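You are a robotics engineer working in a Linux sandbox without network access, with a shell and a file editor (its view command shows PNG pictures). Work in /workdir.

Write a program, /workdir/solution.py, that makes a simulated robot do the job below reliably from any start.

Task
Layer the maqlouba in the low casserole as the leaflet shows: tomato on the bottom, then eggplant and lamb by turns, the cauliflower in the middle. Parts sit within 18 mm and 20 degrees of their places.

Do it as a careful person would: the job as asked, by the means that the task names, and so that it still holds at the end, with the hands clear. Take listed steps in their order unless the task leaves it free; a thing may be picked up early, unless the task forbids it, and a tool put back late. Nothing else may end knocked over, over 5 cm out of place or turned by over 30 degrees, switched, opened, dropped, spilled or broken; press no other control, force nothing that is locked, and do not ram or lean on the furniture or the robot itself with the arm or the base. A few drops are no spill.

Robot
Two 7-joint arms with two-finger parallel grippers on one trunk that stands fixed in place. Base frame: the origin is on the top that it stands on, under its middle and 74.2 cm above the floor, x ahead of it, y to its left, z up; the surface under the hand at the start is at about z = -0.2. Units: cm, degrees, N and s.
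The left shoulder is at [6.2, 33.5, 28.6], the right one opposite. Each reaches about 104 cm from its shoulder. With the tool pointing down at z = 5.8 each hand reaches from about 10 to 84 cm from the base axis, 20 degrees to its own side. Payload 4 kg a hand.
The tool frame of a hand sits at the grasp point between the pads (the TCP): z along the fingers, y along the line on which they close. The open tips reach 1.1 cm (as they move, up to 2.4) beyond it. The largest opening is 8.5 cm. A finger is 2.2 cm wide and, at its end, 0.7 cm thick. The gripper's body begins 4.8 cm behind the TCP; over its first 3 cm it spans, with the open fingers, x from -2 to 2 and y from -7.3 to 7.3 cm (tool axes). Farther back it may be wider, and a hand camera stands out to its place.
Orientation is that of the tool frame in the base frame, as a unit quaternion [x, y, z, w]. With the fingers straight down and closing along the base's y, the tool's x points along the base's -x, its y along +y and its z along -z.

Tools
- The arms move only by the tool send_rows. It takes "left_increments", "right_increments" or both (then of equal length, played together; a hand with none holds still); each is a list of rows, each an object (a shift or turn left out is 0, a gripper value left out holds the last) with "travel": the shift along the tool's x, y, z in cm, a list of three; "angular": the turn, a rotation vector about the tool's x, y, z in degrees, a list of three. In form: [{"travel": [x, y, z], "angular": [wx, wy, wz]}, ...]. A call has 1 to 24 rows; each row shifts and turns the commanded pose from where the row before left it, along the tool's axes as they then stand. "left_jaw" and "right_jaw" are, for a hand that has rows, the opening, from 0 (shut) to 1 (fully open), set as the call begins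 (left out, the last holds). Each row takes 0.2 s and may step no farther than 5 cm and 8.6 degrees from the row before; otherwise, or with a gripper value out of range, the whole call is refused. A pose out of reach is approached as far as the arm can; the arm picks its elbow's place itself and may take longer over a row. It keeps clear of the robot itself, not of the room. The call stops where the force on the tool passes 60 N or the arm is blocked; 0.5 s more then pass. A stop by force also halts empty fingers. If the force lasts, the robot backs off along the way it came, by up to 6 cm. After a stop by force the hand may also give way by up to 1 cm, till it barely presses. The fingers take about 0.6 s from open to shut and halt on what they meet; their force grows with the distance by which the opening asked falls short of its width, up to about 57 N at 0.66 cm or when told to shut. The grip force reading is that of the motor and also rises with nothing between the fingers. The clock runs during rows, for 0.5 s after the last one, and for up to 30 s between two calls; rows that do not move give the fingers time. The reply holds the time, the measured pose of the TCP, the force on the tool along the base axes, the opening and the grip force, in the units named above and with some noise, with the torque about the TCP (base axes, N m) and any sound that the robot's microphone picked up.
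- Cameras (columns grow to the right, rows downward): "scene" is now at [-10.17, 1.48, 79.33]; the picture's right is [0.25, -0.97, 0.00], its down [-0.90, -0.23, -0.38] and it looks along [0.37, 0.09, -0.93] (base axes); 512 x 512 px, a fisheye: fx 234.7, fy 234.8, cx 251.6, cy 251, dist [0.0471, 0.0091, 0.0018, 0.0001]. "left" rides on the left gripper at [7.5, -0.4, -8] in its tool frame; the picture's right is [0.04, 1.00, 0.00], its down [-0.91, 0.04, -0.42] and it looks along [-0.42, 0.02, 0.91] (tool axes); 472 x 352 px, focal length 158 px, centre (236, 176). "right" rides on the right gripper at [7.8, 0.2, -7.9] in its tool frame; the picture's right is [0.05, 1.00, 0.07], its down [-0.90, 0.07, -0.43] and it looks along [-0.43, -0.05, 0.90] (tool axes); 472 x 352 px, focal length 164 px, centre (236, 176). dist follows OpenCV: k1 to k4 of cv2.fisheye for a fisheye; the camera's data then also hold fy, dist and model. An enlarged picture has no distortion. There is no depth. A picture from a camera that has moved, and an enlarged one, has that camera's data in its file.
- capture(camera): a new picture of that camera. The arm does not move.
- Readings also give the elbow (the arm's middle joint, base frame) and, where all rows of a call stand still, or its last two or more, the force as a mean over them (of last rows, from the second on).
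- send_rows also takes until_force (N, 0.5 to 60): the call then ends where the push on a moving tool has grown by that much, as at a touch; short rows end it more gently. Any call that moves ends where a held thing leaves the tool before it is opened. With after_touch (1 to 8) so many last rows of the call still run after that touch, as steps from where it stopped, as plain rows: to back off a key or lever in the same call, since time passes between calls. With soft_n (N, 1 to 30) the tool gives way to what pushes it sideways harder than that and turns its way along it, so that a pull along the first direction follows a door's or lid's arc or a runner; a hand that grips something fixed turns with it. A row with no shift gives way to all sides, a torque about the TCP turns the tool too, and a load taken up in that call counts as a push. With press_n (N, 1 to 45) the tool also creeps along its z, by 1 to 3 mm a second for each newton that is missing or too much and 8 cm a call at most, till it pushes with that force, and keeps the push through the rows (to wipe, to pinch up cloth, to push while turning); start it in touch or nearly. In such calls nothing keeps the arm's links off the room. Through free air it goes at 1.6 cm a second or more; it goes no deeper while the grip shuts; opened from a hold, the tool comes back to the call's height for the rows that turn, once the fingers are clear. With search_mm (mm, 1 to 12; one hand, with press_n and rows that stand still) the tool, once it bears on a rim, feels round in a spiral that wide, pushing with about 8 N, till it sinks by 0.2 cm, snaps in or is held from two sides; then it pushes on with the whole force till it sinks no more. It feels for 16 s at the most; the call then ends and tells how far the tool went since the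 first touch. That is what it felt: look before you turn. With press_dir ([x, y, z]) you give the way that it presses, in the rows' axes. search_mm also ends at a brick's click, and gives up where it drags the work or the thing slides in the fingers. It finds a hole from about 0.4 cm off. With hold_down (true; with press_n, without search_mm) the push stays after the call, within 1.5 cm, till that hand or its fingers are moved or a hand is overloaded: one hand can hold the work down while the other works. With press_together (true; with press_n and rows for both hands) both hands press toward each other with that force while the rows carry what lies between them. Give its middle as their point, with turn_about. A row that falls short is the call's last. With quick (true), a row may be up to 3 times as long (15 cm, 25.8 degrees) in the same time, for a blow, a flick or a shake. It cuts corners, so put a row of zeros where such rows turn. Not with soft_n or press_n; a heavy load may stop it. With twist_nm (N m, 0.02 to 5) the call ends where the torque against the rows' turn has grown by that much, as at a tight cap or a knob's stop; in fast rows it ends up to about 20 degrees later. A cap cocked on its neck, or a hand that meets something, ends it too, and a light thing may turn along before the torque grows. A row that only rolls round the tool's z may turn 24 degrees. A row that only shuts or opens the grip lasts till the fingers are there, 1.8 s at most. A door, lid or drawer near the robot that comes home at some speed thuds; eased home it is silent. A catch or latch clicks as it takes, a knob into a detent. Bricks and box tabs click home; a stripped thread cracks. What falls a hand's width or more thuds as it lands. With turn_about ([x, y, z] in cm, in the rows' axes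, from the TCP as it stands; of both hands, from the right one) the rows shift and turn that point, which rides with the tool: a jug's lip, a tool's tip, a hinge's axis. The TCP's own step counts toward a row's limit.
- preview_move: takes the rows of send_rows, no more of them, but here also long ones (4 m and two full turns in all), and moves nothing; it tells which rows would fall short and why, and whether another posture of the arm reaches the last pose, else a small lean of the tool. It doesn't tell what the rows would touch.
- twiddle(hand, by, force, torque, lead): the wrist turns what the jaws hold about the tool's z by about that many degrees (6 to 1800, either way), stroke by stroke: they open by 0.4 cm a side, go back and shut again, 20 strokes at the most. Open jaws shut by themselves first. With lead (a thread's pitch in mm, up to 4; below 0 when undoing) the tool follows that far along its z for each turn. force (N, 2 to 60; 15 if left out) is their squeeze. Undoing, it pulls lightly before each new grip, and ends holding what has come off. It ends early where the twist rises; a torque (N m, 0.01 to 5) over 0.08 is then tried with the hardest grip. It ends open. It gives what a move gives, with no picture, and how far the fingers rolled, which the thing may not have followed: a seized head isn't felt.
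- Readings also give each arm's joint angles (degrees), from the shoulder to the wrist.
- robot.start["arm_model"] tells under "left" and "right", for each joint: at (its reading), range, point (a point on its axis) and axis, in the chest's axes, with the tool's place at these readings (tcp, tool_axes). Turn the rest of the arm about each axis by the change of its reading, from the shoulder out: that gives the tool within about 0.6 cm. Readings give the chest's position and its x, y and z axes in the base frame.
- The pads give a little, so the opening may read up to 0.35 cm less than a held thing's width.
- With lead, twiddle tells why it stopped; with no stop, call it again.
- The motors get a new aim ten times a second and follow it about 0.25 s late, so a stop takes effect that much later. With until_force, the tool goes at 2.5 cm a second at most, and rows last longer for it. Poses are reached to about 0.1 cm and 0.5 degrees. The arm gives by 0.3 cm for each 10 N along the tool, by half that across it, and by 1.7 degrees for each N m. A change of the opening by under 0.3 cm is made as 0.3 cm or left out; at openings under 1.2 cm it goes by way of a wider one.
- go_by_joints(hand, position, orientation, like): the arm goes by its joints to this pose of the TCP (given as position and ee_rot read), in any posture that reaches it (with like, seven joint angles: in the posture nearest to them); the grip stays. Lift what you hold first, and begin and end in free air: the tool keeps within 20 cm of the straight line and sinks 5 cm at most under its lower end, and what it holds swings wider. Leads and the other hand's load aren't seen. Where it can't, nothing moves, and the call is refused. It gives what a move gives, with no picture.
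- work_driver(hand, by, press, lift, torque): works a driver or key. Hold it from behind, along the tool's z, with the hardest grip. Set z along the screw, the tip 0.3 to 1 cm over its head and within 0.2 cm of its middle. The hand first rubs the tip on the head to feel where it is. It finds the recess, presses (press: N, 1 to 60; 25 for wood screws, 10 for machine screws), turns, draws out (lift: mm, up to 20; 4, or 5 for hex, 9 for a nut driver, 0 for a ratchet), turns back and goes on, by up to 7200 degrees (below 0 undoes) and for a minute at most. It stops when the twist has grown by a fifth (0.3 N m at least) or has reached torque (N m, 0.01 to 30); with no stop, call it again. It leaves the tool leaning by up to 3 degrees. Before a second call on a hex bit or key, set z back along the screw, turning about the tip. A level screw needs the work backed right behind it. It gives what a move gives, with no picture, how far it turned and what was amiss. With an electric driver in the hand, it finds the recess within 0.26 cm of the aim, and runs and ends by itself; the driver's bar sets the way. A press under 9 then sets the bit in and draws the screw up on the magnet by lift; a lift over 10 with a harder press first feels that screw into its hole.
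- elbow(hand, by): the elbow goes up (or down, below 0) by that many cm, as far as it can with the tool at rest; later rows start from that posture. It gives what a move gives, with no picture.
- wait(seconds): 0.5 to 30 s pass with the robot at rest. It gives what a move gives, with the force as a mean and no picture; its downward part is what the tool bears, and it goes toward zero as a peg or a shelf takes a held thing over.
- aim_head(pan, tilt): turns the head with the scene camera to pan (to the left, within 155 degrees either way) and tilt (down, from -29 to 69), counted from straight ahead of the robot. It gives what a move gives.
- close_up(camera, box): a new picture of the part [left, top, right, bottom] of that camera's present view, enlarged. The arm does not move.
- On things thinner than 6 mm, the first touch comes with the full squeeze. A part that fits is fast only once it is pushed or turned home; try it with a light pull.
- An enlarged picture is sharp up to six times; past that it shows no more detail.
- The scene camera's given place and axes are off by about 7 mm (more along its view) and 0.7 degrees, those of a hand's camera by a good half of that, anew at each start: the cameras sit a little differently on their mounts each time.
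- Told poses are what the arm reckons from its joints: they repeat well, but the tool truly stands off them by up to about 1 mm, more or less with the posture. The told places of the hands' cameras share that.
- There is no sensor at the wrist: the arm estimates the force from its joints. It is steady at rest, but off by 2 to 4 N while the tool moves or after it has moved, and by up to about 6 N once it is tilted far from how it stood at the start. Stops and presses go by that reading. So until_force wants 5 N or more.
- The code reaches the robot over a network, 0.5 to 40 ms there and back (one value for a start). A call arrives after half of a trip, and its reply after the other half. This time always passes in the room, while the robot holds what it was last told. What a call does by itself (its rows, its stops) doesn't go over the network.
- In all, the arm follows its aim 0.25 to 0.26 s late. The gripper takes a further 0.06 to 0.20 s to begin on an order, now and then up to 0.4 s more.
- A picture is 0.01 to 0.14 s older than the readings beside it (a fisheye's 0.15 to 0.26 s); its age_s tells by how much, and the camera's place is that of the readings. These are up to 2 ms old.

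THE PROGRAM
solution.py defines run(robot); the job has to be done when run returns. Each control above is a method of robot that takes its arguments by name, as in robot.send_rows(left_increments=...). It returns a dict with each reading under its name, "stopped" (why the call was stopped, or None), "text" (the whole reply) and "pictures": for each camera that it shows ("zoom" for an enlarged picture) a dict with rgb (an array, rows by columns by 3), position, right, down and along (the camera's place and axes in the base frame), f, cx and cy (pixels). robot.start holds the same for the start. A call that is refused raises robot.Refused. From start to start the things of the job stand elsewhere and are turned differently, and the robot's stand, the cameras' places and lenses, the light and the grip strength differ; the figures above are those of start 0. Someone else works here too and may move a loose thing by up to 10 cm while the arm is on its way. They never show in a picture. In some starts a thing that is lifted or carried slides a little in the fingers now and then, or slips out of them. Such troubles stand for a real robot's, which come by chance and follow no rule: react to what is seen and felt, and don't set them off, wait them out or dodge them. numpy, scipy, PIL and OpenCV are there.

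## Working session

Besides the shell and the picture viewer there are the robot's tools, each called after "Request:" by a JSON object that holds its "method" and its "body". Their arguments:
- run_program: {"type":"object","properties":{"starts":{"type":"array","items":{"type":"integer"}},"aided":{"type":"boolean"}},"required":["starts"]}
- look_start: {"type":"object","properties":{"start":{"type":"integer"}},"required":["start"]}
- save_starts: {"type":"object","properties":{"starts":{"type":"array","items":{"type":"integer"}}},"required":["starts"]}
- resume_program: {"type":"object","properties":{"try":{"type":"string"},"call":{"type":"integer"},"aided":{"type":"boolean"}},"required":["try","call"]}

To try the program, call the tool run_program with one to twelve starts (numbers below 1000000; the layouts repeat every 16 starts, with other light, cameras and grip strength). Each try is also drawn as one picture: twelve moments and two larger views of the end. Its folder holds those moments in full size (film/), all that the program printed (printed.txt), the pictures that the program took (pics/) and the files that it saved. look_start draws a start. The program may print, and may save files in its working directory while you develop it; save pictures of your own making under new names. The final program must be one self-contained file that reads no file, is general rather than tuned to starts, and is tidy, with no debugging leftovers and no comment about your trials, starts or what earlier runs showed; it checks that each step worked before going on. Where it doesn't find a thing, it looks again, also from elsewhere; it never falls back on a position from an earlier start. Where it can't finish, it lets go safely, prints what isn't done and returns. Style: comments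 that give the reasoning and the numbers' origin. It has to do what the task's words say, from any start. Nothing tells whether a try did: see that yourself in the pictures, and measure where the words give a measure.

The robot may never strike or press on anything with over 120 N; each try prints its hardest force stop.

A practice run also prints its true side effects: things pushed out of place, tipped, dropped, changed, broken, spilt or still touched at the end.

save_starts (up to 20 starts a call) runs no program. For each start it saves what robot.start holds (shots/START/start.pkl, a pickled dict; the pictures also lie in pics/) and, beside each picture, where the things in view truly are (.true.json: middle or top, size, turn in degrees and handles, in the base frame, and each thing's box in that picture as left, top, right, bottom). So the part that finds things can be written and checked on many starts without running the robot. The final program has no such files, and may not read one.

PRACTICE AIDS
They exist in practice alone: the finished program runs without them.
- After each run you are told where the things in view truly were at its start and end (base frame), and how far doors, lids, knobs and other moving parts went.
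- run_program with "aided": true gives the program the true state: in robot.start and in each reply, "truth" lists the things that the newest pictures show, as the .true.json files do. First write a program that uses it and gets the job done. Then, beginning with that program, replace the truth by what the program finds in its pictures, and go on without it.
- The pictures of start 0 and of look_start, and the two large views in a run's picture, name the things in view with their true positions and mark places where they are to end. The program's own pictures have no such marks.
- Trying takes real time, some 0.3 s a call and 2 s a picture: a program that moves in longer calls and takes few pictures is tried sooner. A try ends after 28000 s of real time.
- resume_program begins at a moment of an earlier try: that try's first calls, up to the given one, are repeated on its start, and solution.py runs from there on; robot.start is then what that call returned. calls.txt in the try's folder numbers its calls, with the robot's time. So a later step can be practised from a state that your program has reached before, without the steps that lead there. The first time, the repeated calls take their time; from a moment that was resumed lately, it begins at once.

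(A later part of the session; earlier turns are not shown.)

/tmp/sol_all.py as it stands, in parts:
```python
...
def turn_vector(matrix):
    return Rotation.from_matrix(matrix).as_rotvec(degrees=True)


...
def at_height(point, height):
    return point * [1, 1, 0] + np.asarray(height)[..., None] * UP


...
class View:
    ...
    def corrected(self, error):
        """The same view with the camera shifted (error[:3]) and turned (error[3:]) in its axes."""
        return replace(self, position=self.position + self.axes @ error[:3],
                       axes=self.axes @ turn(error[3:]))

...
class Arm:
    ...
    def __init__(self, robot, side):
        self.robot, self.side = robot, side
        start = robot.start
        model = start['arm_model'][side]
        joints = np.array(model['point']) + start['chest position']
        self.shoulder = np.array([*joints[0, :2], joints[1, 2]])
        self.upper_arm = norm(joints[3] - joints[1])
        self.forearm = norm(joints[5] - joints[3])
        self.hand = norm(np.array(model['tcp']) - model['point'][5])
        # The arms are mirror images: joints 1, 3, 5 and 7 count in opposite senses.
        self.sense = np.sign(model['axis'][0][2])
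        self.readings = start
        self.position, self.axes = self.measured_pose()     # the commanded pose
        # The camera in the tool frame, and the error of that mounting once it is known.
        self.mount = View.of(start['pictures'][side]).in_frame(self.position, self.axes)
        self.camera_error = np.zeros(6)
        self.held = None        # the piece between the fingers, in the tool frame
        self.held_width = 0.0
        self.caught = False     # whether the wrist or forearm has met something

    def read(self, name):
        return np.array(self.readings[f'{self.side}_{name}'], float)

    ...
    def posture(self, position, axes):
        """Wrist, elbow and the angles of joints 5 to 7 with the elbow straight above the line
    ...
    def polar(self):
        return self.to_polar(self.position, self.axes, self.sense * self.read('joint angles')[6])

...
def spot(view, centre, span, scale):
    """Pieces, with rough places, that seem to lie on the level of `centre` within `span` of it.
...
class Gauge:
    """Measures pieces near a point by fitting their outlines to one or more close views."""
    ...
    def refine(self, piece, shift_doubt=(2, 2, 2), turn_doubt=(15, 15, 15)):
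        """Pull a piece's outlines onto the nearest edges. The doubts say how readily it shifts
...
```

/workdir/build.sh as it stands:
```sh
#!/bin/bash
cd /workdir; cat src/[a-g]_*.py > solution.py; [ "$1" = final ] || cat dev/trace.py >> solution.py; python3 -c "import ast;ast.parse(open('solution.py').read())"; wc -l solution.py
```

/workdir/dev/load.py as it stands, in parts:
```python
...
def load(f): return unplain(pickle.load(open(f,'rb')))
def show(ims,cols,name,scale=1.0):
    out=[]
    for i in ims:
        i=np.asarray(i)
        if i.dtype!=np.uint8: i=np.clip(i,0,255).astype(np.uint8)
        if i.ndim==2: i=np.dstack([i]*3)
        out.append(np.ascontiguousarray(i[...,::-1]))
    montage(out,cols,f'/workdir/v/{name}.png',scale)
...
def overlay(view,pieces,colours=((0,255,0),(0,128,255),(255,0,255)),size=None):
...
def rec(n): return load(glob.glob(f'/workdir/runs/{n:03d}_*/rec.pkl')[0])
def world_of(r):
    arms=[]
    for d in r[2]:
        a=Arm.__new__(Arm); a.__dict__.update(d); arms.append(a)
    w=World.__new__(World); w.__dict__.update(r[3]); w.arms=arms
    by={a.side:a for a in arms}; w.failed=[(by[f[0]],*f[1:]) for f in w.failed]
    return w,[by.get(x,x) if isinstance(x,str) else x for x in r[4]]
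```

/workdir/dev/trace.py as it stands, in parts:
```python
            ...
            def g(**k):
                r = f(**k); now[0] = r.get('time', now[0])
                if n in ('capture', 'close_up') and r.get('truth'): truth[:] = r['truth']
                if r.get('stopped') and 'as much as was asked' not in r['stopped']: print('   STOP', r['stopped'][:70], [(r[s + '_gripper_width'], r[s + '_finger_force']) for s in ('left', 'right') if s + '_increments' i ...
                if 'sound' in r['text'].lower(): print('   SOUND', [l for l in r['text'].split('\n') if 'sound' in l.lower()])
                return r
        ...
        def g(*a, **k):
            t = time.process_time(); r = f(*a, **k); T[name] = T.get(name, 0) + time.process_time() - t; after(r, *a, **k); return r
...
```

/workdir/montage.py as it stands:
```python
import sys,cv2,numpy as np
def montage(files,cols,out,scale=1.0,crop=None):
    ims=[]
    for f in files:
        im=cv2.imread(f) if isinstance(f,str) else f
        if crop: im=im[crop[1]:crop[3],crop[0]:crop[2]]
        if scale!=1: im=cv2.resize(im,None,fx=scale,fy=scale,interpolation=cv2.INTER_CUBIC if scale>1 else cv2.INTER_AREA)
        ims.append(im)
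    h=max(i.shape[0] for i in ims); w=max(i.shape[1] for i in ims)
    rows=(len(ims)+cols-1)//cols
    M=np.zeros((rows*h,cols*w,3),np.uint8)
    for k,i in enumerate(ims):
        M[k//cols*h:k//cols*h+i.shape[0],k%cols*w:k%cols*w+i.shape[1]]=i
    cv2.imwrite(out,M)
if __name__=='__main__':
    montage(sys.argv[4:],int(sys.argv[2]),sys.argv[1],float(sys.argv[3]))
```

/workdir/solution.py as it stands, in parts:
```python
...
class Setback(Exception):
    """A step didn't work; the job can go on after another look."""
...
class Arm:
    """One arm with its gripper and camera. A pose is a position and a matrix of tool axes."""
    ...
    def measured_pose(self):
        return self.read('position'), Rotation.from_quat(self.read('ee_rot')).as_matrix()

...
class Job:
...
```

```bash
cd /workdir && sed -n 225,242p runs/054_start144/log.txt | cut -c1-170; python dev/sum.py 54 149 70
```

```text
  release c1.07 [37.35 -0.36  4.58] lean2 j[  4.  37. -70.]
  hand d[-0.24 -0.05 -0.07] r[1. 0. 1.] lamb [37.01  0.06 12.45] t1 s0.42 err [-0.19  0.06 -0.25] T5 w-0.10 F3.5
  release c0.60 [37.42 -0.76  4.5 ] lean2 j[  4.  37. -69.]
  hand d[ 0.12  0.11 -0.08] r[-1.  0.  0.] lamb [37.13 -0.51  5.19] t1 s0.41 err [-0.07 -0.01 -0.11] T6 w-0.10 F2.9
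  review 2 t0.3/76 t0.2/26 t0.2/33 t0.3/36 t0.2/25 t0.2/28 e0.2/67 e0.1/63 e0.4/62 l0.1/48 l0.4/50 l0.5/51 t0.1/52  | toma [34.42  1.43  1.  ] t0 s0.52 ledge err [ 0.02 -
1274s inspect left caul [41.77 15.24  1.91] 2 -> caul [41.93 16.16  1.25] t0 s0.38 ledge err [ 0.13  1.36 -1.45] T0
  grasp c0.06 w4.3 o6.1 lean7 dir-150 held[-0.    0.    1.15] j[-17.  16. -55.]
  near [0.05 0.11 0.  ] s0.30
   short left [41.63 16.2   3.36] [41.86 16.29  2.39] 1 [ 20.4  35.   -1.5 122.4 -12.6  17.3  50.3] ["left joints allow a turn about the tool's z of: [200.0, -280.0]"]
  jaws 4.23 -> 4.29 F0.0 [ 0.2  0.5 -1. ]
  jaws 4.18 -> 4.20 F0.7 [-0.6  0.3  4. ]
  jaws 4.13 -> 4.20 F0.4 [ 0.8 -1.3  0.1]
  jaws 4.08 -> 4.11 F0.7 [ 0.1 -1.4 -0.3]
  jaws 4.05 -> 4.11 F0.5 [-0.6 -1.2  0.6]
  jaws 4.01 -> 4.05 F2.3 [-0.2 -0.6  0.6]
  hand d[0. 0. 0.] r[-0. -0. -0.] caul [42.16 16.26 11.72] t0 s0.17 ledge err [-0.24  1.16 -1.28] T0 w-0.10 F2.2
MISPLACE 180
  release c0.69 [32.4  -5.73  5.59] lean8 j[ 8. 29. 39.]
== 054_start149
134s hand d[0.03 0.06 0.09] r[ 0. -2. 0.] toma [34.71 -5.05 11.85] t2 s0.75 err [ 0.11 -0.05 0.05] T3 w-0.15 F0.1
134s hand d[-0.07 -0.07 0.03] r[0. 0. 0.] toma [34.66 -4.89 2.69] t0 s0.70 err [ 0.06 0.01 -0.01] T5 w-0.15 F0.2
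742s release c14.99 [44.27 17.76 3.67] lean15 j[ 37. 24. -83.]
742s release c14.61 [44.26 17.76 3.63] lean15 j[ 36. 25. -84.]
827s release c5.32 [29.22 -4.64 3.74] lean53 j[ -29. 92. -157.]
827s hand d[ 1.2 -0.26 0.52] r[ -1. -30. 1.] lamb [27.18 -4.71 13.71] t40 s0.46 err [-0.12 0.09 0.01] T12 w-0.10 F2.5
827s hand2 d[ 1.33 -0.29 0.27] r[ 0. -7. -0.] lamb [27.29 -4.74 16.97] t17 s0.47 err [ 0.09 -0.04 0.27] T12 w-0.10 F2.2
827s release c35.33 [37.03 27.65 4.4 ] lean10 j[ 36. 16. -68.]
827s hand d[-0.76 -0.01 -0. ] r[ 0. -7. 0.] lamb [37.05 27.2 12.24] t87 s0.47 err [ 0.25 -0. -0.26] T74 w-0.10 F2.5
827s hand2 d[-0.79 0.09 -0.1 ] r[-1. 0. -0.] lamb [36.97 27.26 15.34] t80 s0.34 err [ 0.17 0.06 -0.16] T74 w-0.10 F2.2
827s release c34.56 [36.7 26.94 4.18] lean10 j[ 41. 15. -62.]
924s release c5.17 [29.18 -4.55 3.74] lean55 j[ -29. 94. -156.]
924s hand d[ 0.58 -0.01 0.64] r[-1. -2. 2.] lamb [27.47 -4.5 13.17] t12 s0.54 err [-0.03 0.1 -0.13] T10 w-0.10 F2.9
924s hand2 d[0.57 0. 0.64] r[-1. -3. 2.] lamb [27.48 -4.48 16.16] t13 s0.54 err [-0.02 0.02 -0.14] T10 w-0.10 F3.4
924s release c17.30 [ 33.12 -25.64 4.78] lean47 j[ 99. 36. 144.]
924s hand d[-0.9 0.19 0.55] r[-13. 29. -17.] lamb [ 34.28 -26.48 11.92] t23 s0.57 err [ 0.68 -0.18 -1.38] T18 w-0.10 F3.0
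924s hand2 d[-0.68 0.14 -0.36] r[ 1. -4. 0.] lamb [ 33.84 -26.18 15.69] t24 s0.48 err [ 0.24 0.12 -0.61] T18 w-0.10 F2.7
924s release c6.61 [29.27 -4.72 4.2 ] lean51 j[ -27. 91. -153.]
924s hand d[ 0.77 -0.11 0.22] r[0. 1. 0.] lamb [27.66 -4.63 13.21] t19 s0.49 err [0.06 0.07 0.01] T14 w-0.10 F3.2
924s hand2 d[ 0.64 -0.12 0.44] r[-1. -1. 0.] lamb [27.57 -4.63 15.97] t21 s0.52 err [-0.03 0.07 -0.23] T14 w-0.10 F2.8
924s release c36.00 [38.34 34.57 3.49] lean8 j[ 19. 24. -35.]
924s in lay_down left 109
924s ~the lamb or the casserole keeps moving.
924s hand d[-0.44 0.01 -0.61] r[ 0. 2. -1.] lamb [38.32 34.65 12.52] t78 s0.44 err [ 0.02 -0.05 0.02] T73 w-0.10 F2.6
924s hand2 d[-0.49 0.03 -0.63] r[-0. 3. -1.] lamb [38.29 34.68 15.54] t77 s0.39 err [ 0.09 -0.02 -0.06] T73 w-0.10 F3.4
924s release c6.70 [29.21 -4.6 3.99] lean50 j[ -27. 89. -154.]
924s hand d[ 0.52 -0.03 0.55] r[-1. -0. -0.] lamb [27.56 -4.54 13. ] t20 s0.57 err [-0.04 0.06 -0.2 ] T16 w-0.13 F2.7
924s hand2 d[ 0.52 -0.01 0.54] r[-1. -1. 0.] lamb [27.57 -4.53 16.01] t21 s0.55 err [ 0.07 0.07 -0.19] T16 w-0.10 F2.8
924s release c35.86 [38.36 34.56 3.42] lean10 j[ 22. 25. -32.]
924s hand d[-0.49 0.02 -0.56] r[ 1. 2. -1.] lamb [38.3 34.68 12.56] t78 s0.43 err [ 0.1 -0.02 -0.04] T75 w-0.13 F2.7
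924s hand2 d[-0.71 -0.08 -0.28] r[ 0. 0. -0.] lamb [38.26 34.97 15.32] t80 s0.46 err [ 0.06 0.27 -0.28] T75 w-0.13 F2.8
924s release c6.74 [29.31 -4.5 4.29] lean50 j[ -28. 89. -154.]
924s hand d[0.73 0.07 0.16] r[ 1. -0. 1.] lamb [27.74 -4.45 13.12] t20 s0.48 err [ 0.04 0.05 -0.08] T15 w-0.10 F2.7
924s hand2 d[0.73 0.07 0.2 ] r[ 0. -0. 0.] lamb [27.71 -4.45 16.09] t20 s0.51 err [ 0.01 0.05 -0.21] T15 w-0.10 F3.0
924s release c35.90 [38.34 34.6 3.35] lean9 j[ 21. 25. -34.]
924s in lay_down left 118
924s ~the lamb or the casserole keeps moving.
924s hand d[-0.49 0.05 -0.69] r[-0. 13. -0.] lamb [38.28 34.66 12.76] t67 s0.57 err [ 0.08 -0.04 0.16] T74 w-0.10 F3.0
924s hand2 d[-0.59 -0.02 -0.5 ] r[-0. 3. -1.] lamb [38.28 34.8 15.6 ] t77 s0.46 err [ 0.08 0. -0. ] T74 w-0.10 F2.7
924s release c6.54 [29.12 -4.55 4.04] lean47 j[ -27. 86. -154.]
924s hand d[0.56 0.07 0.55] r[-1. -1. 0.] lamb [27.54 -4.44 12.96] t21 s0.57 err [ 0.04 0.06 -0.24] T18 w-0.13 F2.7
924s hand2 d[0.57 0.04 0.55] r[-0. -2. 1.] lamb [27.53 -4.47 15.96] t22 s0.56 err [ 0.03 0.03 -0.24] T18 w-0.13 F3.1
924s release c35.76 [38.49 34.59 3.4 ] lean11 j[ 36. 19. -46.]
924s hand d[-0.51 -0.02 -0.58] r[ 0. 2. -1.] lamb [38.53 34.77 12.62] t78 s0.48 err [ 0.03 -0.03 0.02] T76 w-0.13 F2.8
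924s hand2 d[-0.52 -0.02 -0.58] r[ 0. 3. -1.] lamb [38.53 34.78 15.62] t77 s0.47 err [ 0.03 -0.02 0.02] T76 w-0.13 F2.5
924s release c6.33 [29.24 -4.57 3.7 ] lean56 j[ -30. 96. -155.]
924s hand d[0.61 0.02 0.62] r[-0. -1. 1.] lamb [27.47 -4.48 13.26] t11 s0.53 err [ 0.07 0.02 -0.14] T9 w-0.13 F2.7
924s hand2 d[0.6 0.03 0.63] r[-1. -1. 2.] lamb [27.47 -4.48 16.26] t11 s0.53 err [-0.03 0.02 -0.14] T9 w-0.13 F2.7
924s release c35.72 [38.47 34.62 3.47] lean13 j[ 40. 20. -40.]
924s in lay_down left 127
924s ~the lamb or the casserole keeps moving.
924s hand d[-0.64 -0.06 -0.64] r[ 0. 1. -1.] lamb [38.55 34.86 12.64] t79 s0.49 err [ 0.05 -0.04 0.04] T77 w-0.13 F2.6
924s hand2 d[-0.63 -0.05 -0.65] r[ 0. 2. -2.] lamb [38.53 34.85 15.65] t78 s0.47 err [ 0.03 -0.05 0.05] T77 w-0.13 F2.8
924s release c5.78 [29.49 -4.57 3.73] lean56 j[ -29. 95. -155.]
924s hand d[0.6 0.05 0.6 ] r[-1. -1. 1.] lamb [27.79 -4.48 13.23] t11 s0.57 err [-0.01 0.02 -0.07] T10 w-0.13 F2.4
924s hand2 d[0.61 0.06 0.59] r[-1. -2. 1.] lamb [27.79 -4.47 16.24] t12 s0.58 err [-0.01 0.03 -0.16] T10 w-0.13 F2.4
924s release c17.30 [ 33.13 -25.6 4.71] lean48 j[ 97. 37. 143.]
924s hand d[-0.77 0.02 -0.24] r[ 1. -2. -0.] lamb [ 33.93 -26.09 12.61] t22 s0.52 err [ 0.23 0.11 -0.59] T18 w-0.13 F2.9
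924s hand2 d[-0.52 0.16 -0.67] r[-0. 0. -1.] lamb [ 33.73 -26.15 16.09] t20 s0.55 err [ 0.13 0.05 -0.21] T18 w-0.13 F2.4
924s release c6.79 [28.8 -4.73 3.87] lean48 j[ -28. 85. -155.]
924s hand d[ 0.53 -0.19 0.63] r[-0. -1. 1.] lamb [27.2 -4.69 13.05] t21 s0.58 err [-0. 0.01 -0.15] T18 w-0.13 F2.5
924s hand2 d[ 0.51 -0.16 0.67] r[-0. -1. 1.] lamb [27.18 -4.66 16.01] t21 s0.56 err [-0.02 0.04 -0.19] T18 w-0.13 F2.9
924s release c17.21 [ 33.12 -25.62 4.69] lean48 j[ 97. 38. 143.]
924s short left [ 32.49 -25.64 14.49] [ 33.12 -25.62 13.69] 33 [ 107.3 47.9 39.7 99.3 45.5 15.9 -100.1] ["left joints allow a turn about the tool's z of: [300.0, 0.0]"]
924s in lay_down>travel fly left 136
924s ~the arm fell short.
924s release c6.18 [29.5 -4.54 4.06] lean56 j[ -30. 95. -155.]
924s release c4.71 [29.61 -4.58 4.18] lean56 j[ -29. 96. -155.]
1147s MISPLACE 300
1147s touched, left 2.23 [-0.5 -0.4 1.6]
75 lines; ez [-0.17  0.15]   review 2 t0.2/45 t0.1/25 t0.2/28 t0.1/35 t0.3/24 t0.2/36 e0.3/72 e0.9/56 e0.6/70 l0.4/48 l0.2/49 l0.1/55 c1.4/58 t0.2/26  
```

```bash
cd /workdir && cat > /tmp/t6.py <<'E'
import sys; sys.path.insert(0,'dev')
from load import *
R=load('runs/054_start149/rec.pkl')
w,_=world_of(R[109]); arm=w.arms[0]; m=arm.mount.corrected(arm.camera_error)
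for i,r in enumerate(R):
    if r[0]=='hand' and 85<i<125:
        vs,h,res,p,a,sq=r[1]; v=vs[-1]
        print(i,v.position-m.position,turn_vector(v.axes@m.axes.T),np.round(arm.posture(p,a)[2:]),p)
    if r[0]=='world': print(i,r[1],world_of(r)[0].arms[0].read('joint angles'))
st=pickle.load(open(glob.glob('shots/*/start.pkl')[0],'rb')); print(st['arm_model']['left']['range'])
R=load('runs/054_start144/rec.pkl')
r=[r for r in R if r[0]=='inspect'][-1]; views,g,res,pot=r[1]
t=[t for t in r[2] if t['name'].startswith('caul')][0]; tp=replace(res,centre=np.array(t['centre']))
n=[r for r in R if r[0]=='near'][-1]
G=Gauge(views,g.centre); print(G.refine(tp).score,G.refine(tp).centre,res.score,[[ (p.kind,p.centre,p.score) for p in spot(v,at_height(g.centre,pot.table+2),11,pot.scale)] for v in views],[v.position for v in views])
show([overlay(v,[tp,res],size=520) for v in views+n[1][0]],3,'a')
E
python /tmp/t6.py
```

```text
89 [ 0.14 -0.   -0.41] [0.23 0.22 0.15] [ 21.  44. -91.] [51.82 31.9  13.69]
90 [ 0.17  0.04 -0.42] [ 0.47 -0.06  0.15] [  23.   39. -100.] [44.27 17.76 13.69]
91 [ 0.15  0.07 -0.37] [0.52 0.15 0.44] [ 33.  27. -88.] [44.26 17.76  5.63]
94 [-0.47  0.17 -0.37] [-0.26 -0.1   0.64] [-12.  62.  36.] [44.78 18.02 13.69]
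95 [ 0.66 -0.17  0.02] [-0.16 -0.1   0.39] [ -29.  100. -153.] [29.22 -4.64 13.69]
96 [ 0.71 -0.13  0.01] [-0.14 -0.2   0.37] [ -30.  103. -151.] [29.22 -4.64 16.69]
97 [ 0.19  0.07 -0.45] [0.33 0.08 0.45] [ 16.  35. -90.] [37.03 27.65 13.69]
98 [ 0.12  0.18 -0.5 ] [0.35 0.1  0.46] [ 14.  41. -93.] [37.03 27.65 16.69]
99 [ 0.08  0.12 -0.5 ] [0.22 0.34 0.7 ] [ 32.  18. -71.] [36.7  26.94  6.18]
102 [-0.02  0.16 -0.62] [0.48 0.22 0.29] [ 25.  38. -71.] [36.5  26.05 13.69]
103 [ 0.72 -0.07 -0.06] [-0.22 -0.04  0.42] [ -29.  102. -151.] [29.18 -4.55 13.69]
104 [ 0.73 -0.03 -0.08] [-0.18 -0.13  0.37] [ -30.  105. -150.] [29.18 -4.55 16.69]
105 [ 0.17  0.38 -0.89] [-0.43  0.31  0.51] [ 83.  36. 125.] [ 33.12 -25.64  13.69]
106 [ 0.22  0.31 -0.88] [-0.41  0.29  0.54] [ 78.  37. 118.] [ 33.12 -25.64  16.69]
107 [ 0.73 -0.05 -0.13] [-0.27 -0.02  0.42] [ -28.   99. -149.] [29.27 -4.72 13.69]
108 [ 0.72 -0.02 -0.05] [-0.26 -0.1   0.43] [ -28.  102. -147.] [29.27 -4.72 16.69]
109 lay_down: the lamb or the casserole keeps moving [ 32.3  19.9  35.3 122.   -5.   43.6  63.7]
110 [ 0.06  0.13 -0.54] [0.07 0.15 0.54] [ 11.  43. -45.] [38.34 34.57 13.69]
111 [-0.02  0.18 -0.6 ] [0.08 0.21 0.53] [ 10.  49. -47.] [38.34 34.57 16.69]
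112 [ 0.72 -0.05 -0.15] [-0.31  0.    0.28] [ -28.   97. -149.] [29.21 -4.6  13.69]
113 [ 0.75 -0.02 -0.13] [-0.26 -0.11  0.25] [ -28.  100. -148.] [29.21 -4.6  16.69]
114 [-0.    0.2  -0.54] [0.09 0.26 0.79] [ 13.  44. -43.] [38.36 34.56 13.69]
115 [-0.05  0.22 -0.6 ] [0.14 0.3  0.82] [ 12.  50. -44.] [38.36 34.56 16.69]
116 [ 0.68 -0.01 -0.17] [-0.2   0.01  0.58] [ -28.   97. -150.] [29.31 -4.5  13.69]
117 [ 0.77 -0.01 -0.17] [-0.15 -0.12  0.54] [ -28.  100. -148.] [29.31 -4.5  16.69]
118 lay_down: the lamb or the casserole keeps moving [ 33.8  20.7  36.8 121.2  -4.9  44.8  63.8]
119 [-0.04  0.09 -0.68] [-0.07  0.4   0.27] [ 12.  45. -44.] [38.34 34.6  13.69]
120 [-0.11  0.02 -0.6 ] [-0.06  0.45  0.3 ] [ 11.  50. -46.] [38.34 34.6  16.69]
121 [ 0.73  0.   -0.17] [-0.26 -0.11  0.29] [ -27.   95. -150.] [29.12 -4.55 13.69]
122 [ 0.74 -0.04 -0.13] [-0.2  -0.15  0.24] [ -27.   98. -148.] [29.12 -4.55 16.69]
123 [-0.06  0.2  -0.63] [0.39 0.49 0.59] [ 18.  39. -67.] [38.49 34.59 13.69]
124 [-0.07  0.2  -0.62] [0.34 0.49 0.62] [ 16.  45. -70.] [38.49 34.59 16.69]
127 lay_down: the lamb or the casserole keeps moving [ 33.3  17.1  30.2 126.    6.2  37.4  78.8]
136 fly: the arm fell short [  85.2   43.5    5.6   97.4   76.9   34.7 -118.2]
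148 lay_down: the cauliflower met something on its way down [ 60.   41.3  10.8  95.5 -10.2  43.7  84.4]
153 lay_down: the cauliflower met something on its way down [ 58.4  41.4   8.7  95.6  -8.8  43.6 -36.6]
[[-175.0, 175.0], [-126.0, 126.0], [-175.0, 175.0], [2.0, 145.0], [-175.0, 175.0], [-117.0, 117.0], [-175.0, 175.0]]
0.518833631521495 [41.78 14.84  2.77] 0.38448366831714226 [[('cauliflower', array([41.69, 15.02,  1.91]), 0.43379536271095276)], [('lamb', array([42.14, 16.37,  1.91]), 0.36405158042907715)]] [array([44.94,  9.97, 22.16]), array([45.63, 22.95, 22.22])]
```

View /workdir/v/a.png

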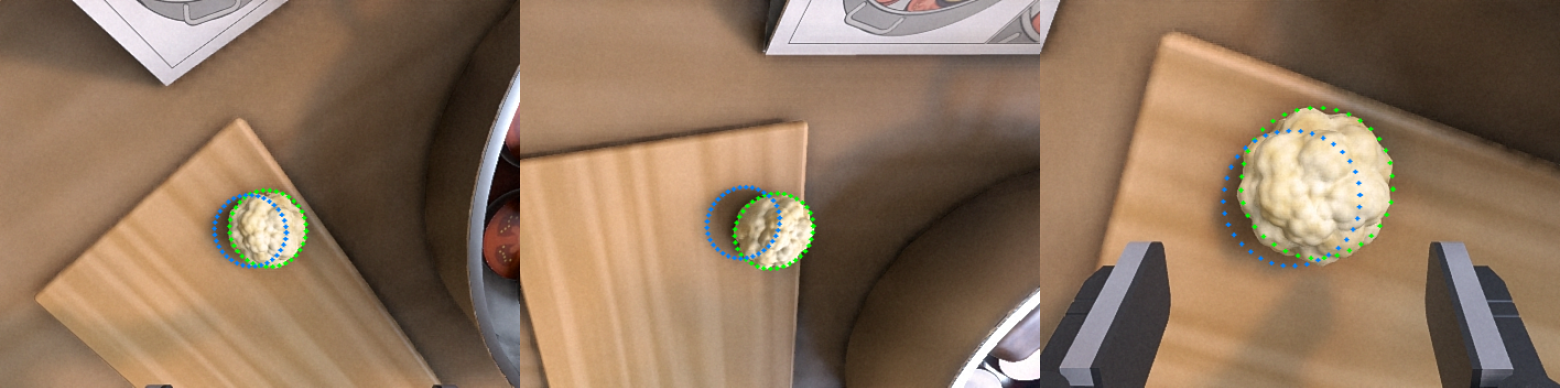

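```bash
cd /workdir && cat > /tmp/t7.py <<'E'
import sys; sys.path.insert(0,'dev')
from load import *
for f in sorted(glob.glob('runs/05[234]_*/rec.pkl')):
    R=load(f); S={}; out={}
    for i,r in enumerate(R):
        if r[0]=='hand':
            vs,h,res,p,a,sq=r[1]; v=vs[-1]
            out.setdefault('all',[]).append((i,v.position,a))
    P=np.array([o[1] for o in out['all']])
    print(f, ' '.join('%.1f'%z for z in P[::3,2]))
E
python /tmp/t7.py; grep -c elbow runs/05[34]_*/calls.txt; cat runs/054_start149/pics/$(ls runs/054_start149/pics | grep json | tail -1) | head -30
```

```text
runs/052_start149/rec.pkl -8.0 -8.2 -8.3 -8.6 -8.2 -8.3 -8.5 -8.2 -8.4 -8.4 -8.2 -8.1 -8.5 -8.3 -8.6 -8.4 -8.4 -8.1 -8.1 -8.2
runs/052_start152/rec.pkl -9.3 -9.3 -9.3 -9.2 -9.2 -9.3 -9.4 -7.6 -7.5 -7.8 -7.8 -7.9 -7.8 -7.7 -7.8 -8.0
runs/052_start154/rec.pkl -8.4 -8.5 -8.5 -8.6 -8.7 -8.7 -8.8 -8.7 -8.7 -8.6 -8.8 -8.9 -8.8 -8.9 -9.0 -9.0 -8.9
runs/052_start156/rec.pkl -8.7 -8.6 -8.6 -8.8 -8.8 -8.6 -8.8 -7.5 -8.8 -7.5 -7.5 -7.5 -7.7 -7.6 -7.8 -7.8
runs/053_start149/rec.pkl -8.1 -8.2 -8.3 -8.5 -8.2 -8.4 -8.1 -8.7 -8.6 -8.1 -8.1 -8.7 -8.2 -8.4 -8.7 -8.7
runs/053_start152/rec.pkl -9.1 -9.2 -9.2 -9.2 -9.2 -9.0 -9.0 -9.1 -9.2 -7.5 -7.6 -7.4 -9.2 -9.1 -9.2 -9.2 -9.3 -9.3
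runs/053_start154/rec.pkl -8.5 -8.5 -8.6 -8.6 -8.7 -8.5 -8.7 -8.7 -8.7 -8.8 -8.7 -8.8 -8.8 -8.9 -9.0
runs/054_start144/rec.pkl -8.0 -8.0 -8.3 -8.3 -8.2 -8.1 -8.3 -8.5 -8.5 -8.5 -8.3 -8.7 -8.9 -8.9 -9.2 -8.1 -8.4
runs/054_start149/rec.pkl -8.3 -8.4 -8.5 -8.3 -8.4 -8.5 -8.3 -8.5 -8.7 -8.2 -8.1 -8.0 -8.6 -8.6 -8.2 -8.7 -8.3 -8.4 -8.8 -8.8 -8.4 -8.4 -8.9 -8.9 -8.4 -8.4 -8.2 -8.1 -8.2 -8.1
runs/054_start154/rec.pkl -8.3 -8.5 -8.4 -8.5 -8.6 -8.4 -8.5 -8.7 -8.4 -8.7 -8.7 -8.7 -8.8 -8.7
runs/053_start149/calls.txt:10
runs/053_start152/calls.txt:6
runs/053_start154/calls.txt:3
runs/054_start144/calls.txt:9
runs/054_start149/calls.txt:18
runs/054_start154/calls.txt:5
{"position": [25.78, 4.63, 23.76], "right": [0.9287, -0.3697, 0.0268], "down": [-0.3422, -0.8274, 0.4454], "along": [-0.1425, -0.4228, -0.8949], "f": 305.8, "cx": 74.8, "cy": 292.7, "age_s": 0.042}
```

```bash
cd /workdir && cat > dev/x_drift.py <<'E'

# practice only: log the measured pose against the commanded one
_follow0 = Arm.follow
_df = open('drift.txt', 'w', buffering=1); _count = [0]
def _logged(arm, poses, opening=None, **k):
    before = arm.position
    r = _follow0(arm, poses, opening, **k)
    if poses:
        p, a = arm.measured_pose()
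        names = [x.name for x in traceback.extract_stack() if x.name not in ('g', '_logged', 'go')][-2:]
        print(arm.side, len(poses), 'jaw' if opening is not None else '', 'UF' if k else '', (poses[-1][0] - before).round(1), (p - poses[-1][0]).round(2), turn_vector(a @ poses[-1][1].T).round(1), arm.read('wrist_force'), r and r[:40], *names, file=_df)
    return r
Arm.follow = _logged
_ld = Job.lay_down
def _stop(job, arm):
    _ld(job, arm); _count[0] += 1
    if _count[0] == 4: job.setbacks = 99; raise Setback('enough')
Job.lay_down = _stop
E
./build.sh && cat dev/x_drift.py >> solution.py
```

```text
2181 solution.py
```

Request:
{"method": "run_program", "body": {"starts": [149], "aided": true}}

```text
start 149: the program ran to its end; ended at 1015 s after 617 calls; force stops 0; side effects: none; picture: runs/055_start149/film.png
truly, at the start (base frame, cm): low casserole middle [34.6, -5.0, 3.8], turned -94.0 degrees; tomato slice middle [26.2, 28.6, 1.4], turned -148.0 degrees; tomato slice middle [20.1, -34.7, 1.4], turned -147.0 degrees; tomato slice middle [11.3, -23.0, 0.2], turned 35.0 degrees; tomato slice middle [27.0, -37.6, 1.4], turned -76.0 degrees; tomato slice middle [45.8, -34.3, 1.0], turned 119.0 degrees; tomato slice middle [27.8, -46.6, 1.4], turned 21.0 degrees; eggplant slice middle [36.6, 26.6, 1.5], turned -72.0 degrees; lamb chunk middle [44.4, 17.9, 2.4], turned 58.0 degrees; eggplant slice middle [34.5, -26.4, 1.6], turned 92.0 degrees; lamb chunk middle [14.5, 6.8, 1.2], turned 15.0 degrees; eggplant slice middle [38.5, 34.3, 0.4], turned 118.0 degrees; lamb chunk middle [51.9, 32.1, 1.4], turned -28.0 degrees; cauliflower floret middle [37.8, 13.4, 2.4], turned -13.0 degrees; leaflet middle [61.3, -8.3, 12.9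], turned -96.0 degrees; white cutting board middle [29.8, -33.4, 0.2], turned -97.0 degrees
truly, at the end (base frame, cm): low casserole middle [34.6, -5.0, 3.8], turned -94.0 degrees; tomato slice middle [28.7, -1.3, 0.7], turned 165.0 degrees; tomato slice middle [35.4, 2.2, 0.7], turned 161.0 degrees; tomato slice middle [40.9, -1.4, 0.7], turned -107.0 degrees; tomato slice middle [40.5, -9.2, 0.7], turned -142.0 degrees; tomato slice middle [35.0, -12.0, 0.7], turned 28.0 degrees; tomato slice middle [34.7, -4.9, 0.7], turned 117.0 degrees; tomato slice middle [28.2, -7.8, 0.7], turned 15.0 degrees; eggplant slice middle [41.2, -5.4, 2.1], turned 14.0 degrees; lamb chunk middle [37.2, -10.3, 2.9], turned 24.0 degrees; eggplant slice middle [30.9, -10.4, 2.1], turned 88.0 degrees; lamb chunk middle [28.9, -4.7, 2.9], turned 84.0 degrees; eggplant slice middle [31.8, 1.2, 2.1], turned 129.0 degrees; lamb chunk middle [37.3, -0.3, 2.9], turned 144.0 degrees; cauliflower floret middle [34.4, -5.2, 3.0], turned -62.0 degrees; white cutting board middle [29.8, -33.4, 0.2], turned -97.0 degrees
```

```bash
cd /workdir && grep right runs/055_start149/drift.txt | sed -E 's/ +/ /g; s/right //; s/None //' | sed -n 8,75p
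```

```text
18 jaw [12.6 -8.6 -0. ] [ 0.02 -0.02 0.08] [-0.1 0. 0. ] [-1.8 1.6 -1.5] travel fly
18 jaw [ 4.1 -8.5 0. ] [ 0.04 -0.05 0.09] [ 0. 0.3 -0. ] [ 0.5 3.1 -0.7] travel fly
10 jaw [-9.8 7.2 -5. ] [-0. -0.04 0.16] [0. 0.3 0.1] [-0.3 2.7 0. ] travel fly
9 jaw [ 3.6 3.5 -9.8] [ 0.05 -0.04 0.07] [0. 0.3 0.1] [-1.3 1.3 -0.2] travel fly
5 jaw [ 0. -0. -8.4] [ 0.01 -0.04 0.15] [-0. 0.4 0.1] [-0.3 2.1 -1.7] prepare calibrate
18 UF [ 0. 0. -3.5] [-0.11 -0.04 2.05] [-0.1 0.3 0.1] [ 0.3 0.7 -0.8] stopped in row 11 (right hand): the forc calibrate feel_way_to
11 UF [ 0.1 0. -2. ] [-0.08 -0.04 2.05] [0. 0. 0.] [ 0.5 0.8 -0.4] stopped in row 3 (right hand): the force calibrate feel_way_to
5 [0. 0. 9.2] [ 0.04 -0.02 0.06] [ 0.3 -0.1 -0. ] [-0.7 2.2 0.2] rise go_to
17 jaw [ 8.2 -31.8 1. ] [ 0.03 -0.04 -0.01] [ 0.1 -0.1 -0.1] [-0.7 1.5 0.4] travel fly
10 jaw [-4.1 8.2 0. ] [ 0.02 -0.01 -0.02] [ 0.3 -0.3 0. ] [ 0. 0.8 -0.4] travel fly
12 jaw [ 7.6 -5.4 -1. ] [ 0.08 0.01 -0.04] [ 0.1 -0.2 0.2] [ 0.9 4.8 -0.9] travel fly
3 jaw [-0. -0. -4.9] [ 0.08 -0.01 -0.03] [ 0.1 -0.2 0.2] [-0.6 1.3 1. ] step pick
20 UF [-0.1 -0.3 -4. ] [-0.03 0.03 -0.12] [ 0.1 -0.2 0.2] [-1. 1.4 0.8] pick feel_way_to
1 jaw [0. 0. 0.] [ 0.03 0.04 -0.07] [ 0.1 -0.2 0.2] [-0.8 0.6 0.4] grip set_jaws
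1 jaw [0. 0. 0.] [ 0.03 0.04 -0.07] [ 0.1 -0.2 0.2] [-0.8 0.6 0.5] squeeze set_jaws
1 jaw [0. 0. 0.] [ 0.04 0.04 -0.05] [ 0.1 -0.2 0.2] [-0.5 0.8 1.1] squeeze set_jaws
1 jaw [0. 0. 0.] [ 0.04 0.04 -0.06] [ 0.1 -0.2 0.2] [-0.7 0.8 0.7] squeeze set_jaws
1 jaw [0. 0. 0.] [ 0.07 0.04 -0.03] [ 0.1 -0.3 0.2] [-0.1 0.9 1.4] squeeze set_jaws
4 [0.1 0.3 4. ] [ 0.02 -0.01 0.01] [ 0.1 -0.3 0.2] [-2. 1.8 -2.4] step pick
4 [0. 0. 6.9] [ 0.01 -0.06 0.01] [ 0.2 -0.3 0.2] [-0.4 2.2 -0.6] rise go_to
16 [-11.7 29.2 0. ] [ 0.03 -0.03 -0.07] [ 0.3 -0.1 0.1] [0.2 0.9 0. ] travel fly
1 [-0. -0. 0.] [ 0.07 -0.05 -0.1 ] [ 0.2 -0.2 0.1] [ 0. 1.4 -0.7] _stop lay_down
7 [ 0. 0. -9.3] [ 0.06 -0.02 -0.06] [ 0.1 -0.1 0.1] [ 1.5 0. -0.5] _stop lay_down
10 UF [ 0. 0. -2.] [0.1 0.02 0.12] [ 0.2 -0.2 0.1] [0.1 2.7 3.8] lay_down feel_way_to
1 jaw [0. 0. 0.] [ 0.08 -0.06 -0.02] [ 0.1 -0.1 0.1] [0.1 3.2 0.3] lay_down set_jaws
8 [ 0. 0. 11.3] [-0.01 -0.01 0.01] [ 0.2 -0.2 0.1] [1.3 2. 0. ] _stop lay_down
8 jaw [-3.1 6.6 2.4] [0.08 0.03 0.01] [-0.1 -0.2 -0.1] [1.6 0.9 1. ] travel fly
10 jaw [-4.5 -9.5 0. ] [ 0.03 -0.06 -0.06] [ 0.2 -0.3 0. ] [0.7 3.2 0.2] travel fly
13 jaw [ 8.1 -29.2 -2.9] [-0.07 -0. -0.07] [ 0.2 -0.2 -0.3] [-0.4 0.9 -0.7] travel fly
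5 jaw UF [-1.8 -5. -0.5] [ 0. 0.01 -0.13] [ 0.3 -0.3 -0. ] [-0.5 2.9 0.5] travel fly
10 jaw [-9.1 3.2 0.2] [ 0.06 0. -0.14] [ 0.1 -0.5 -0.1] [0.5 2.6 0.6] travel fly
27 jaw [ 3.8 -7.6 -1.2] [-0.01 0.1 -0.11] [-0.1 -0.3 -0.4] [-0.4 3.2 -0.8] travel fly
3 jaw [-0. -0. -4.3] [ 0.02 0.08 -0.13] [-0.1 -0.3 -0.3] [1.3 1.5 0.3] step pick
20 UF [ 0. -0. -4.] [ 0.12 0.07 -0.05] [-0.1 -0.3 -0.4] [ 0.1 1.9 -0.1] pick feel_way_to
1 jaw [0. 0. 0.] [ 0.12 0.07 -0.06] [-0.1 -0.3 -0.4] [ 0.1 1.9 -0.1] grip set_jaws
1 jaw [0. 0. 0.] [ 0.12 0.07 -0.06] [-0.1 -0.3 -0.4] [ 0. 2. -0.1] squeeze set_jaws
1 jaw [0. 0. 0.] [ 0.12 0.07 -0.06] [-0.1 -0.3 -0.4] [0. 1.9 0. ] squeeze set_jaws
4 [-0. 0. 4.] [ 0.04 0.1 -0.06] [-0.1 -0.3 -0.4] [ 1.5 2.7 -0.2] step pick
4 [0. 0. 6.3] [ 0.08 0.14 -0.02] [-0. -0.5 -0.4] [1.3 0.5 0.5] rise go_to
19 [ 0.5 38.8 0. ] [ 0.17 0.07 -0.02] [ 0.4 -0.2 -0.4] [-0.1 1.2 -0.2] travel fly
1 [-0.1 0. 0. ] [0.23 0.08 0.08] [ 0.4 -0.1 -0.4] [-0.3 1.3 0. ] _stop lay_down
7 [ 0. 0. -9.2] [ 0.22 0.06 -0.02] [ 0.2 -0. -0.4] [-0.2 1.9 -0.1] _stop lay_down
10 UF [ 0. 0. -2.] [0.22 0.09 0.12] [ 0.4 -0.1 -0.4] [-1.3 2.7 2.5] lay_down feel_way_to
1 jaw [0. 0. 0.] [ 0.21 0.09 -0. ] [ 0.4 -0.1 -0.4] [-1.5 2.4 0.6] lay_down set_jaws
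8 [ 0. 0. 11.2] [0.13 0.04 0.14] [ 0.4 -0.2 -0.4] [ 0.4 2.9 -0.7] _stop lay_down
8 jaw [ 2.7 -3.2 2.4] [0.15 0.07 0.08] [ 0.5 -0.1 -0.2] [0. 2.2 1. ] travel fly
10 jaw [-4.6 9.4 0. ] [0.15 0.08 0.11] [ 0.2 -0.2 -0.2] [-0.9 1.6 -0.4] travel fly
17 jaw [ -0.5 -31. -1.1] [0.11 0.07 0. ] [ 0.2 -0.1 -0.1] [0.6 2.3 0.3] travel fly
10 jaw [-3.9 -7.8 -0.3] [ 0.04 0.06 -0.01] [-0. -0.4 -0.1] [0. 3.6 0.2] travel fly
10 jaw [ 5.2 2.5 -3. ] [0.11 0.09 0.01] [ 0. -0. -0.1] [-1.3 1.9 -1. ] travel fly
3 jaw [-0. 0. -4.4] [ 0.05 0.11 -0. ] [ 0.1 0.1 -0.1] [-0.7 1.6 0.5] step pick
20 UF [ 0. 0. -4.] [0.09 0.12 0.05] [ 0. -0. -0.1] [-1. 2.3 -0.1] pick feel_way_to
1 jaw [0. 0. 0.] [0.08 0.12 0.05] [ 0. -0. -0.1] [-0.8 2.3 0. ] grip set_jaws
1 jaw [0. 0. 0.] [0.08 0.12 0.04] [ 0. -0. -0.1] [-0.8 2.2 -0.1] squeeze set_jaws
1 jaw [0. 0. 0.] [0.08 0.12 0.05] [ 0. -0. -0.1] [-0.9 2.3 0.2] squeeze set_jaws
4 [-0. -0. 4.] [0.04 0.19 0.07] [ 0. -0. -0.1] [-0.9 3.6 -0.3] step pick
4 [0. 0. 6.4] [0. 0.11 0.12] [-0.1 -0.3 -0.2] [ 0.4 3.7 -0.7] rise go_to
18 [ 7.2 26.2 0. ] [0.21 0.05 0.12] [ 0.2 -0.2 -0.4] [ 0.5 2.5 -1.6] travel fly
3 [-0.4 -0. 0. ] [0.21 0.07 0.15] [ 0.5 -0.1 0.1] [1.8 1.8 0.1] _stop lay_down
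7 [ 0. 0. -9.3] [0.13 0.03 0.09] [ 0.1 -0.4 -0.1] [ 0.4 1.8 -0.8] _stop lay_down
10 UF [ 0. 0. -2.] [0.23 0.03 0.18] [ 0.2 -0.3 -0.3] [ 0. 0.3 -0.7] lay_down feel_way_to
1 jaw [0. 0. 0.] [0.23 0.03 0.17] [ 0.2 -0.3 -0.3] [ 0.1 0.4 -0.8] lay_down set_jaws
8 [ 0. 0. 11.3] [ 0.16 -0.03 0.22] [ 0.3 -0.5 -0.2] [ 1.2 1.5 -2.2] _stop lay_down
9 jaw [3.8 0.6 2.4] [ 0.14 -0.07 0.23] [ 0.3 -0.4 -0.2] [-1. 2. 0.] travel fly
10 jaw [-10.4 0.7 0. ] [ 0.16 -0. 0.15] [ 0.2 -0.5 -0.3] [ 0.5 0.9 -0.7] travel fly
23 jaw [ 6.6 -33.1 7.9] [-0.04 -0.02 0.11] [ 0.2 -0.2 -0.1] [-1. 2.7 -1.3] travel fly
12 jaw [-10.8 2.5 -9. ] [0.08 0.09 0.09] [ 0.1 -0.2 -0.4] [ 0.4 2.8 -0.7] travel fly
2 jaw [ 0.1 0. -0.1] [ 0.07 -0.02 0.14] [ 0.1 -0.4 -0.3] [0. 2.1 0.4] travel fly
```

```bash
cd /workdir && grep -n "measured_pose\|commanded" src/*.py dev/trace.py; python - <<'E'
import pickle,glob
R=pickle.load(open('runs/054_start149/rec.pkl','rb'))
r=[r for r in R if r[0]=='world'][0]; print(r[2][0]['readings']['left_ee_rot'],r[2][0]['readings']['left_position'])
E
grep left runs/055_start149/drift.txt | grep -v set_jaws | sed -E 's/ +/ /g; s/left //; s/None //' | sed -n 45,85p
```

```text
src/b_arm.py:31:        self.position, self.axes = self.measured_pose()     # the commanded pose
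src/b_arm.py:50:    def measured_pose(self):
src/b_arm.py:114:            position, axes = self.measured_pose()
src/b_arm.py:125:        """Poses along a straight line from the commanded pose, at most `step` and 6 degrees
src/b_arm.py:217:        self.position, self.axes = self.measured_pose()
src/g_job.py:257:        position, axes = arm.measured_pose()
[0.871, -0.486, -0.05, -0.051] [38.38, 34.41, 14.18]
10 jaw [ 0.3 11.1 -1.8] [-0.07 -0.2 0.54] [ 0. -0.4 0.3] [-0.9 -1.4 -1.2] travel fly
12 jaw [-2.2 18.4 -1.6] [-0.09 -0.16 0.43] [-0.1 -0.5 0. ] [-0.1 -1.3 -1.5] travel fly
14 jaw [0.1 2.6 0. ] [-0.04 -0.13 0.37] [-0. -0.5 0.2] [-0.8 -1.8 0.3] travel fly
22 jaw [ 3.6 -2.5 -1.3] [-0.09 -0.19 0.42] [-0. -0.2 0. ] [-0.5 -0.8 1.4] travel fly
3 jaw [-0. -0. -4.7] [-0.11 -0.2 0.43] [-0.1 -0.1 0. ] [-0.2 -1.2 0.3] step pick
20 UF [-0. 0. -4.] [-0.08 -0.22 0.45] [-0. -0.2 -0.1] [ 0.2 -1.3 -0.4] pick feel_way_to
4 [ 0. -0. 4.] [-0.03 -0.19 0.49] [-0. -0.5 0. ] [-0.1 -1.1 -1.9] step pick
4 [0. 0. 6.7] [-0.16 -0.2 0.43] [-0. -0.5 0. ] [ 0.2 -1.8 0.2] rise go_to
18 [ 4.5 -31.9 0. ] [-0.12 -0.2 0.49] [ 0.1 -0.3 -0.1] [ 0.7 -1.7 0. ] travel fly
1 [0.2 0.1 0. ] [-0.12 -0.17 0.5 ] [ 0. -0.6 -0.1] [-0.7 -1. -1.3] _stop lay_down
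6 [ 0. 0. -8.3] [-0.02 -0.25 0.48] [ 0. -0.6 -0.1] [-0.6 -2.8 -1.8] _stop lay_down
11 UF [ 0. 0. -2.] [-0.03 -0.21 0.58] [ 0. -0.6 -0.1] [-0.8 -1.6 0.2] lay_down feel_way_to
7 [ 0. 0. 10.3] [-0.07 -0.16 0.51] [-0. -0.3 -0.1] [ 0.5 -1.3 -1.3] _stop lay_down
9 jaw [-10.1 -1. 2.6] [-0.17 -0.24 0.47] [-0.2 -0.3 -0. ] [-0.2 -2.4 -1.2] travel fly
10 jaw [-0.9 9.1 0. ] [-0.09 -0.21 0.4 ] [-0.3 -0.4 -0.2] [-1. -1.6 -0.1] travel fly
15 jaw [-5.6 26.9 7.7] [-0.11 -0.19 0.36] [-0. -0.1 0.2] [ 0.3 -2.1 -1.9] travel fly
9 jaw [10.8 -1.9 0. ] [-0.18 -0.2 0.4 ] [-0. -0.5 0.1] [-1.3 -2.1 0.2] travel fly
11 jaw [ 11.2 -0.9 -11. ] [-0.11 -0.26 0.47] [ 0.1 -0.1 -0.3] [-0.1 -2.5 0.4] travel fly
10 jaw [-6.1 -2. -1.4] [-0.11 -0.27 0.4 ] [-0.1 -0.1 -0.1] [-0.2 -1.2 0.1] travel fly
12 jaw [12.5 0.5 3.7] [-0.12 -0.27 0.51] [-0. -0.1 0.1] [ 0.7 -1.4 0.3] travel fly
19 jaw [-11.2 -1.4 -2.3] [-0.14 -0.23 0.45] [-0.2 -0.2 -0. ] [ 1.2 -1.5 -0.5] travel fly
3 jaw [ 2.9 2. -0.3] [-0.1 -0.24 0.43] [ 0.1 -0.2 -0.3] [-0.6 -1.3 -0.7] travel fly
8 jaw UF [ 7. 6.2 -0.9] [-0.1 -0.23 0.52] [ 0. -0.3 0.1] [-0.9 -1.7 0.7] travel fly
3 jaw [ 0. 0. -5.2] [-0.07 -0.23 0.49] [ 0. -0.3 0.1] [-0.7 -0.2 0.8] step pick
20 UF [ 0. 0. -4.] [-0.18 -0.32 0.42] [-0.1 -0.2 0.2] [ 0.1 -1.7 0.4] pick feel_way_to
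4 [0. 0. 4.] [-0.1 -0.31 0.51] [ 0. -0.4 -0.4] [-0.3 -1.3 -0.5] step pick
4 [0. 0. 7.2] [-0.2 -0.32 0.43] [-0.2 -0.3 -0.3] [-0.4 -1.4 0. ] rise go_to
19 [-14.7 -6.2 0. ] [-0.16 -0.22 0.33] [-0.2 -0.4 0.2] [ 3.1 -3.9 1.8] travel fly
2 [0. 0. 3.] [-0.18 -0.27 0.37] [-0.4 -0.5 0.1] [ 3.3 -2.5 1.5] check_grip go_to
2 [ 0. 0. -3.] [-0.2 -0.26 0.37] [-0.1 -0.2 0.1] [ 2.5 -2.8 3.5] check_grip go_to
9 [-9.9 1.9 0. ] [-0.19 -0.22 0.32] [-0.2 -0.2 -0.2] [ 3.5 -2.2 3.4] travel fly
9 [10.4 -2.1 0. ] [-0.23 -0.28 0.39] [ 0.1 -0.3 -0.3] [ 2.3 -3.4 2.2] travel fly
9 [-10.3 2.1 0. ] [-0.2 -0.24 0.31] [ 0.2 -0.2 -0.2] [ 3.6 -2.9 2.9] travel fly
1 [ 0. -0. 0.] [-0.21 -0.21 0.29] [ 0. -0.2 0.1] [ 3.2 -3.2 3. ] _stop lay_down
6 [ 0. 0. -8.] [-0.17 -0.26 0.26] [ 0.2 -0.1 -0. ] [ 2.3 -3.4 1.3] _stop lay_down
11 UF [ 0. 0. -2.] [-0.15 -0.27 0.37] [ 0. -0.2 0.1] [ 3.2 -4. 2.9] lay_down feel_way_to
7 [ 0. 0. 10.] [-0.25 -0.27 0.33] [ 0. -0.3 -0.1] [ 3. -2.9 2.6] _stop lay_down
17 jaw [ 11.3 -12.4 -0.7] [-0.25 -0.32 0.43] [ 0.2 -0.3 -0. ] [ 0. -1.7 -1.3] travel fly
10 jaw [12.7 -3.2 0. ] [-0.28 -0.32 0.44] [ 0.2 -0.3 -0. ] [-0.2 -1.2 -0.2] travel fly
9 jaw [-6.9 5.6 -1.3] [-0.29 -0.32 0.45] [-0.1 -0.6 0.1] [ 0.3 -1.9 -0.3] travel fly
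2 jaw [-0. 0. -3.9] [-0.27 -0.36 0.42] [-0. -0.3 -0. ] [ 0.2 -1. -0.7] step pick
```

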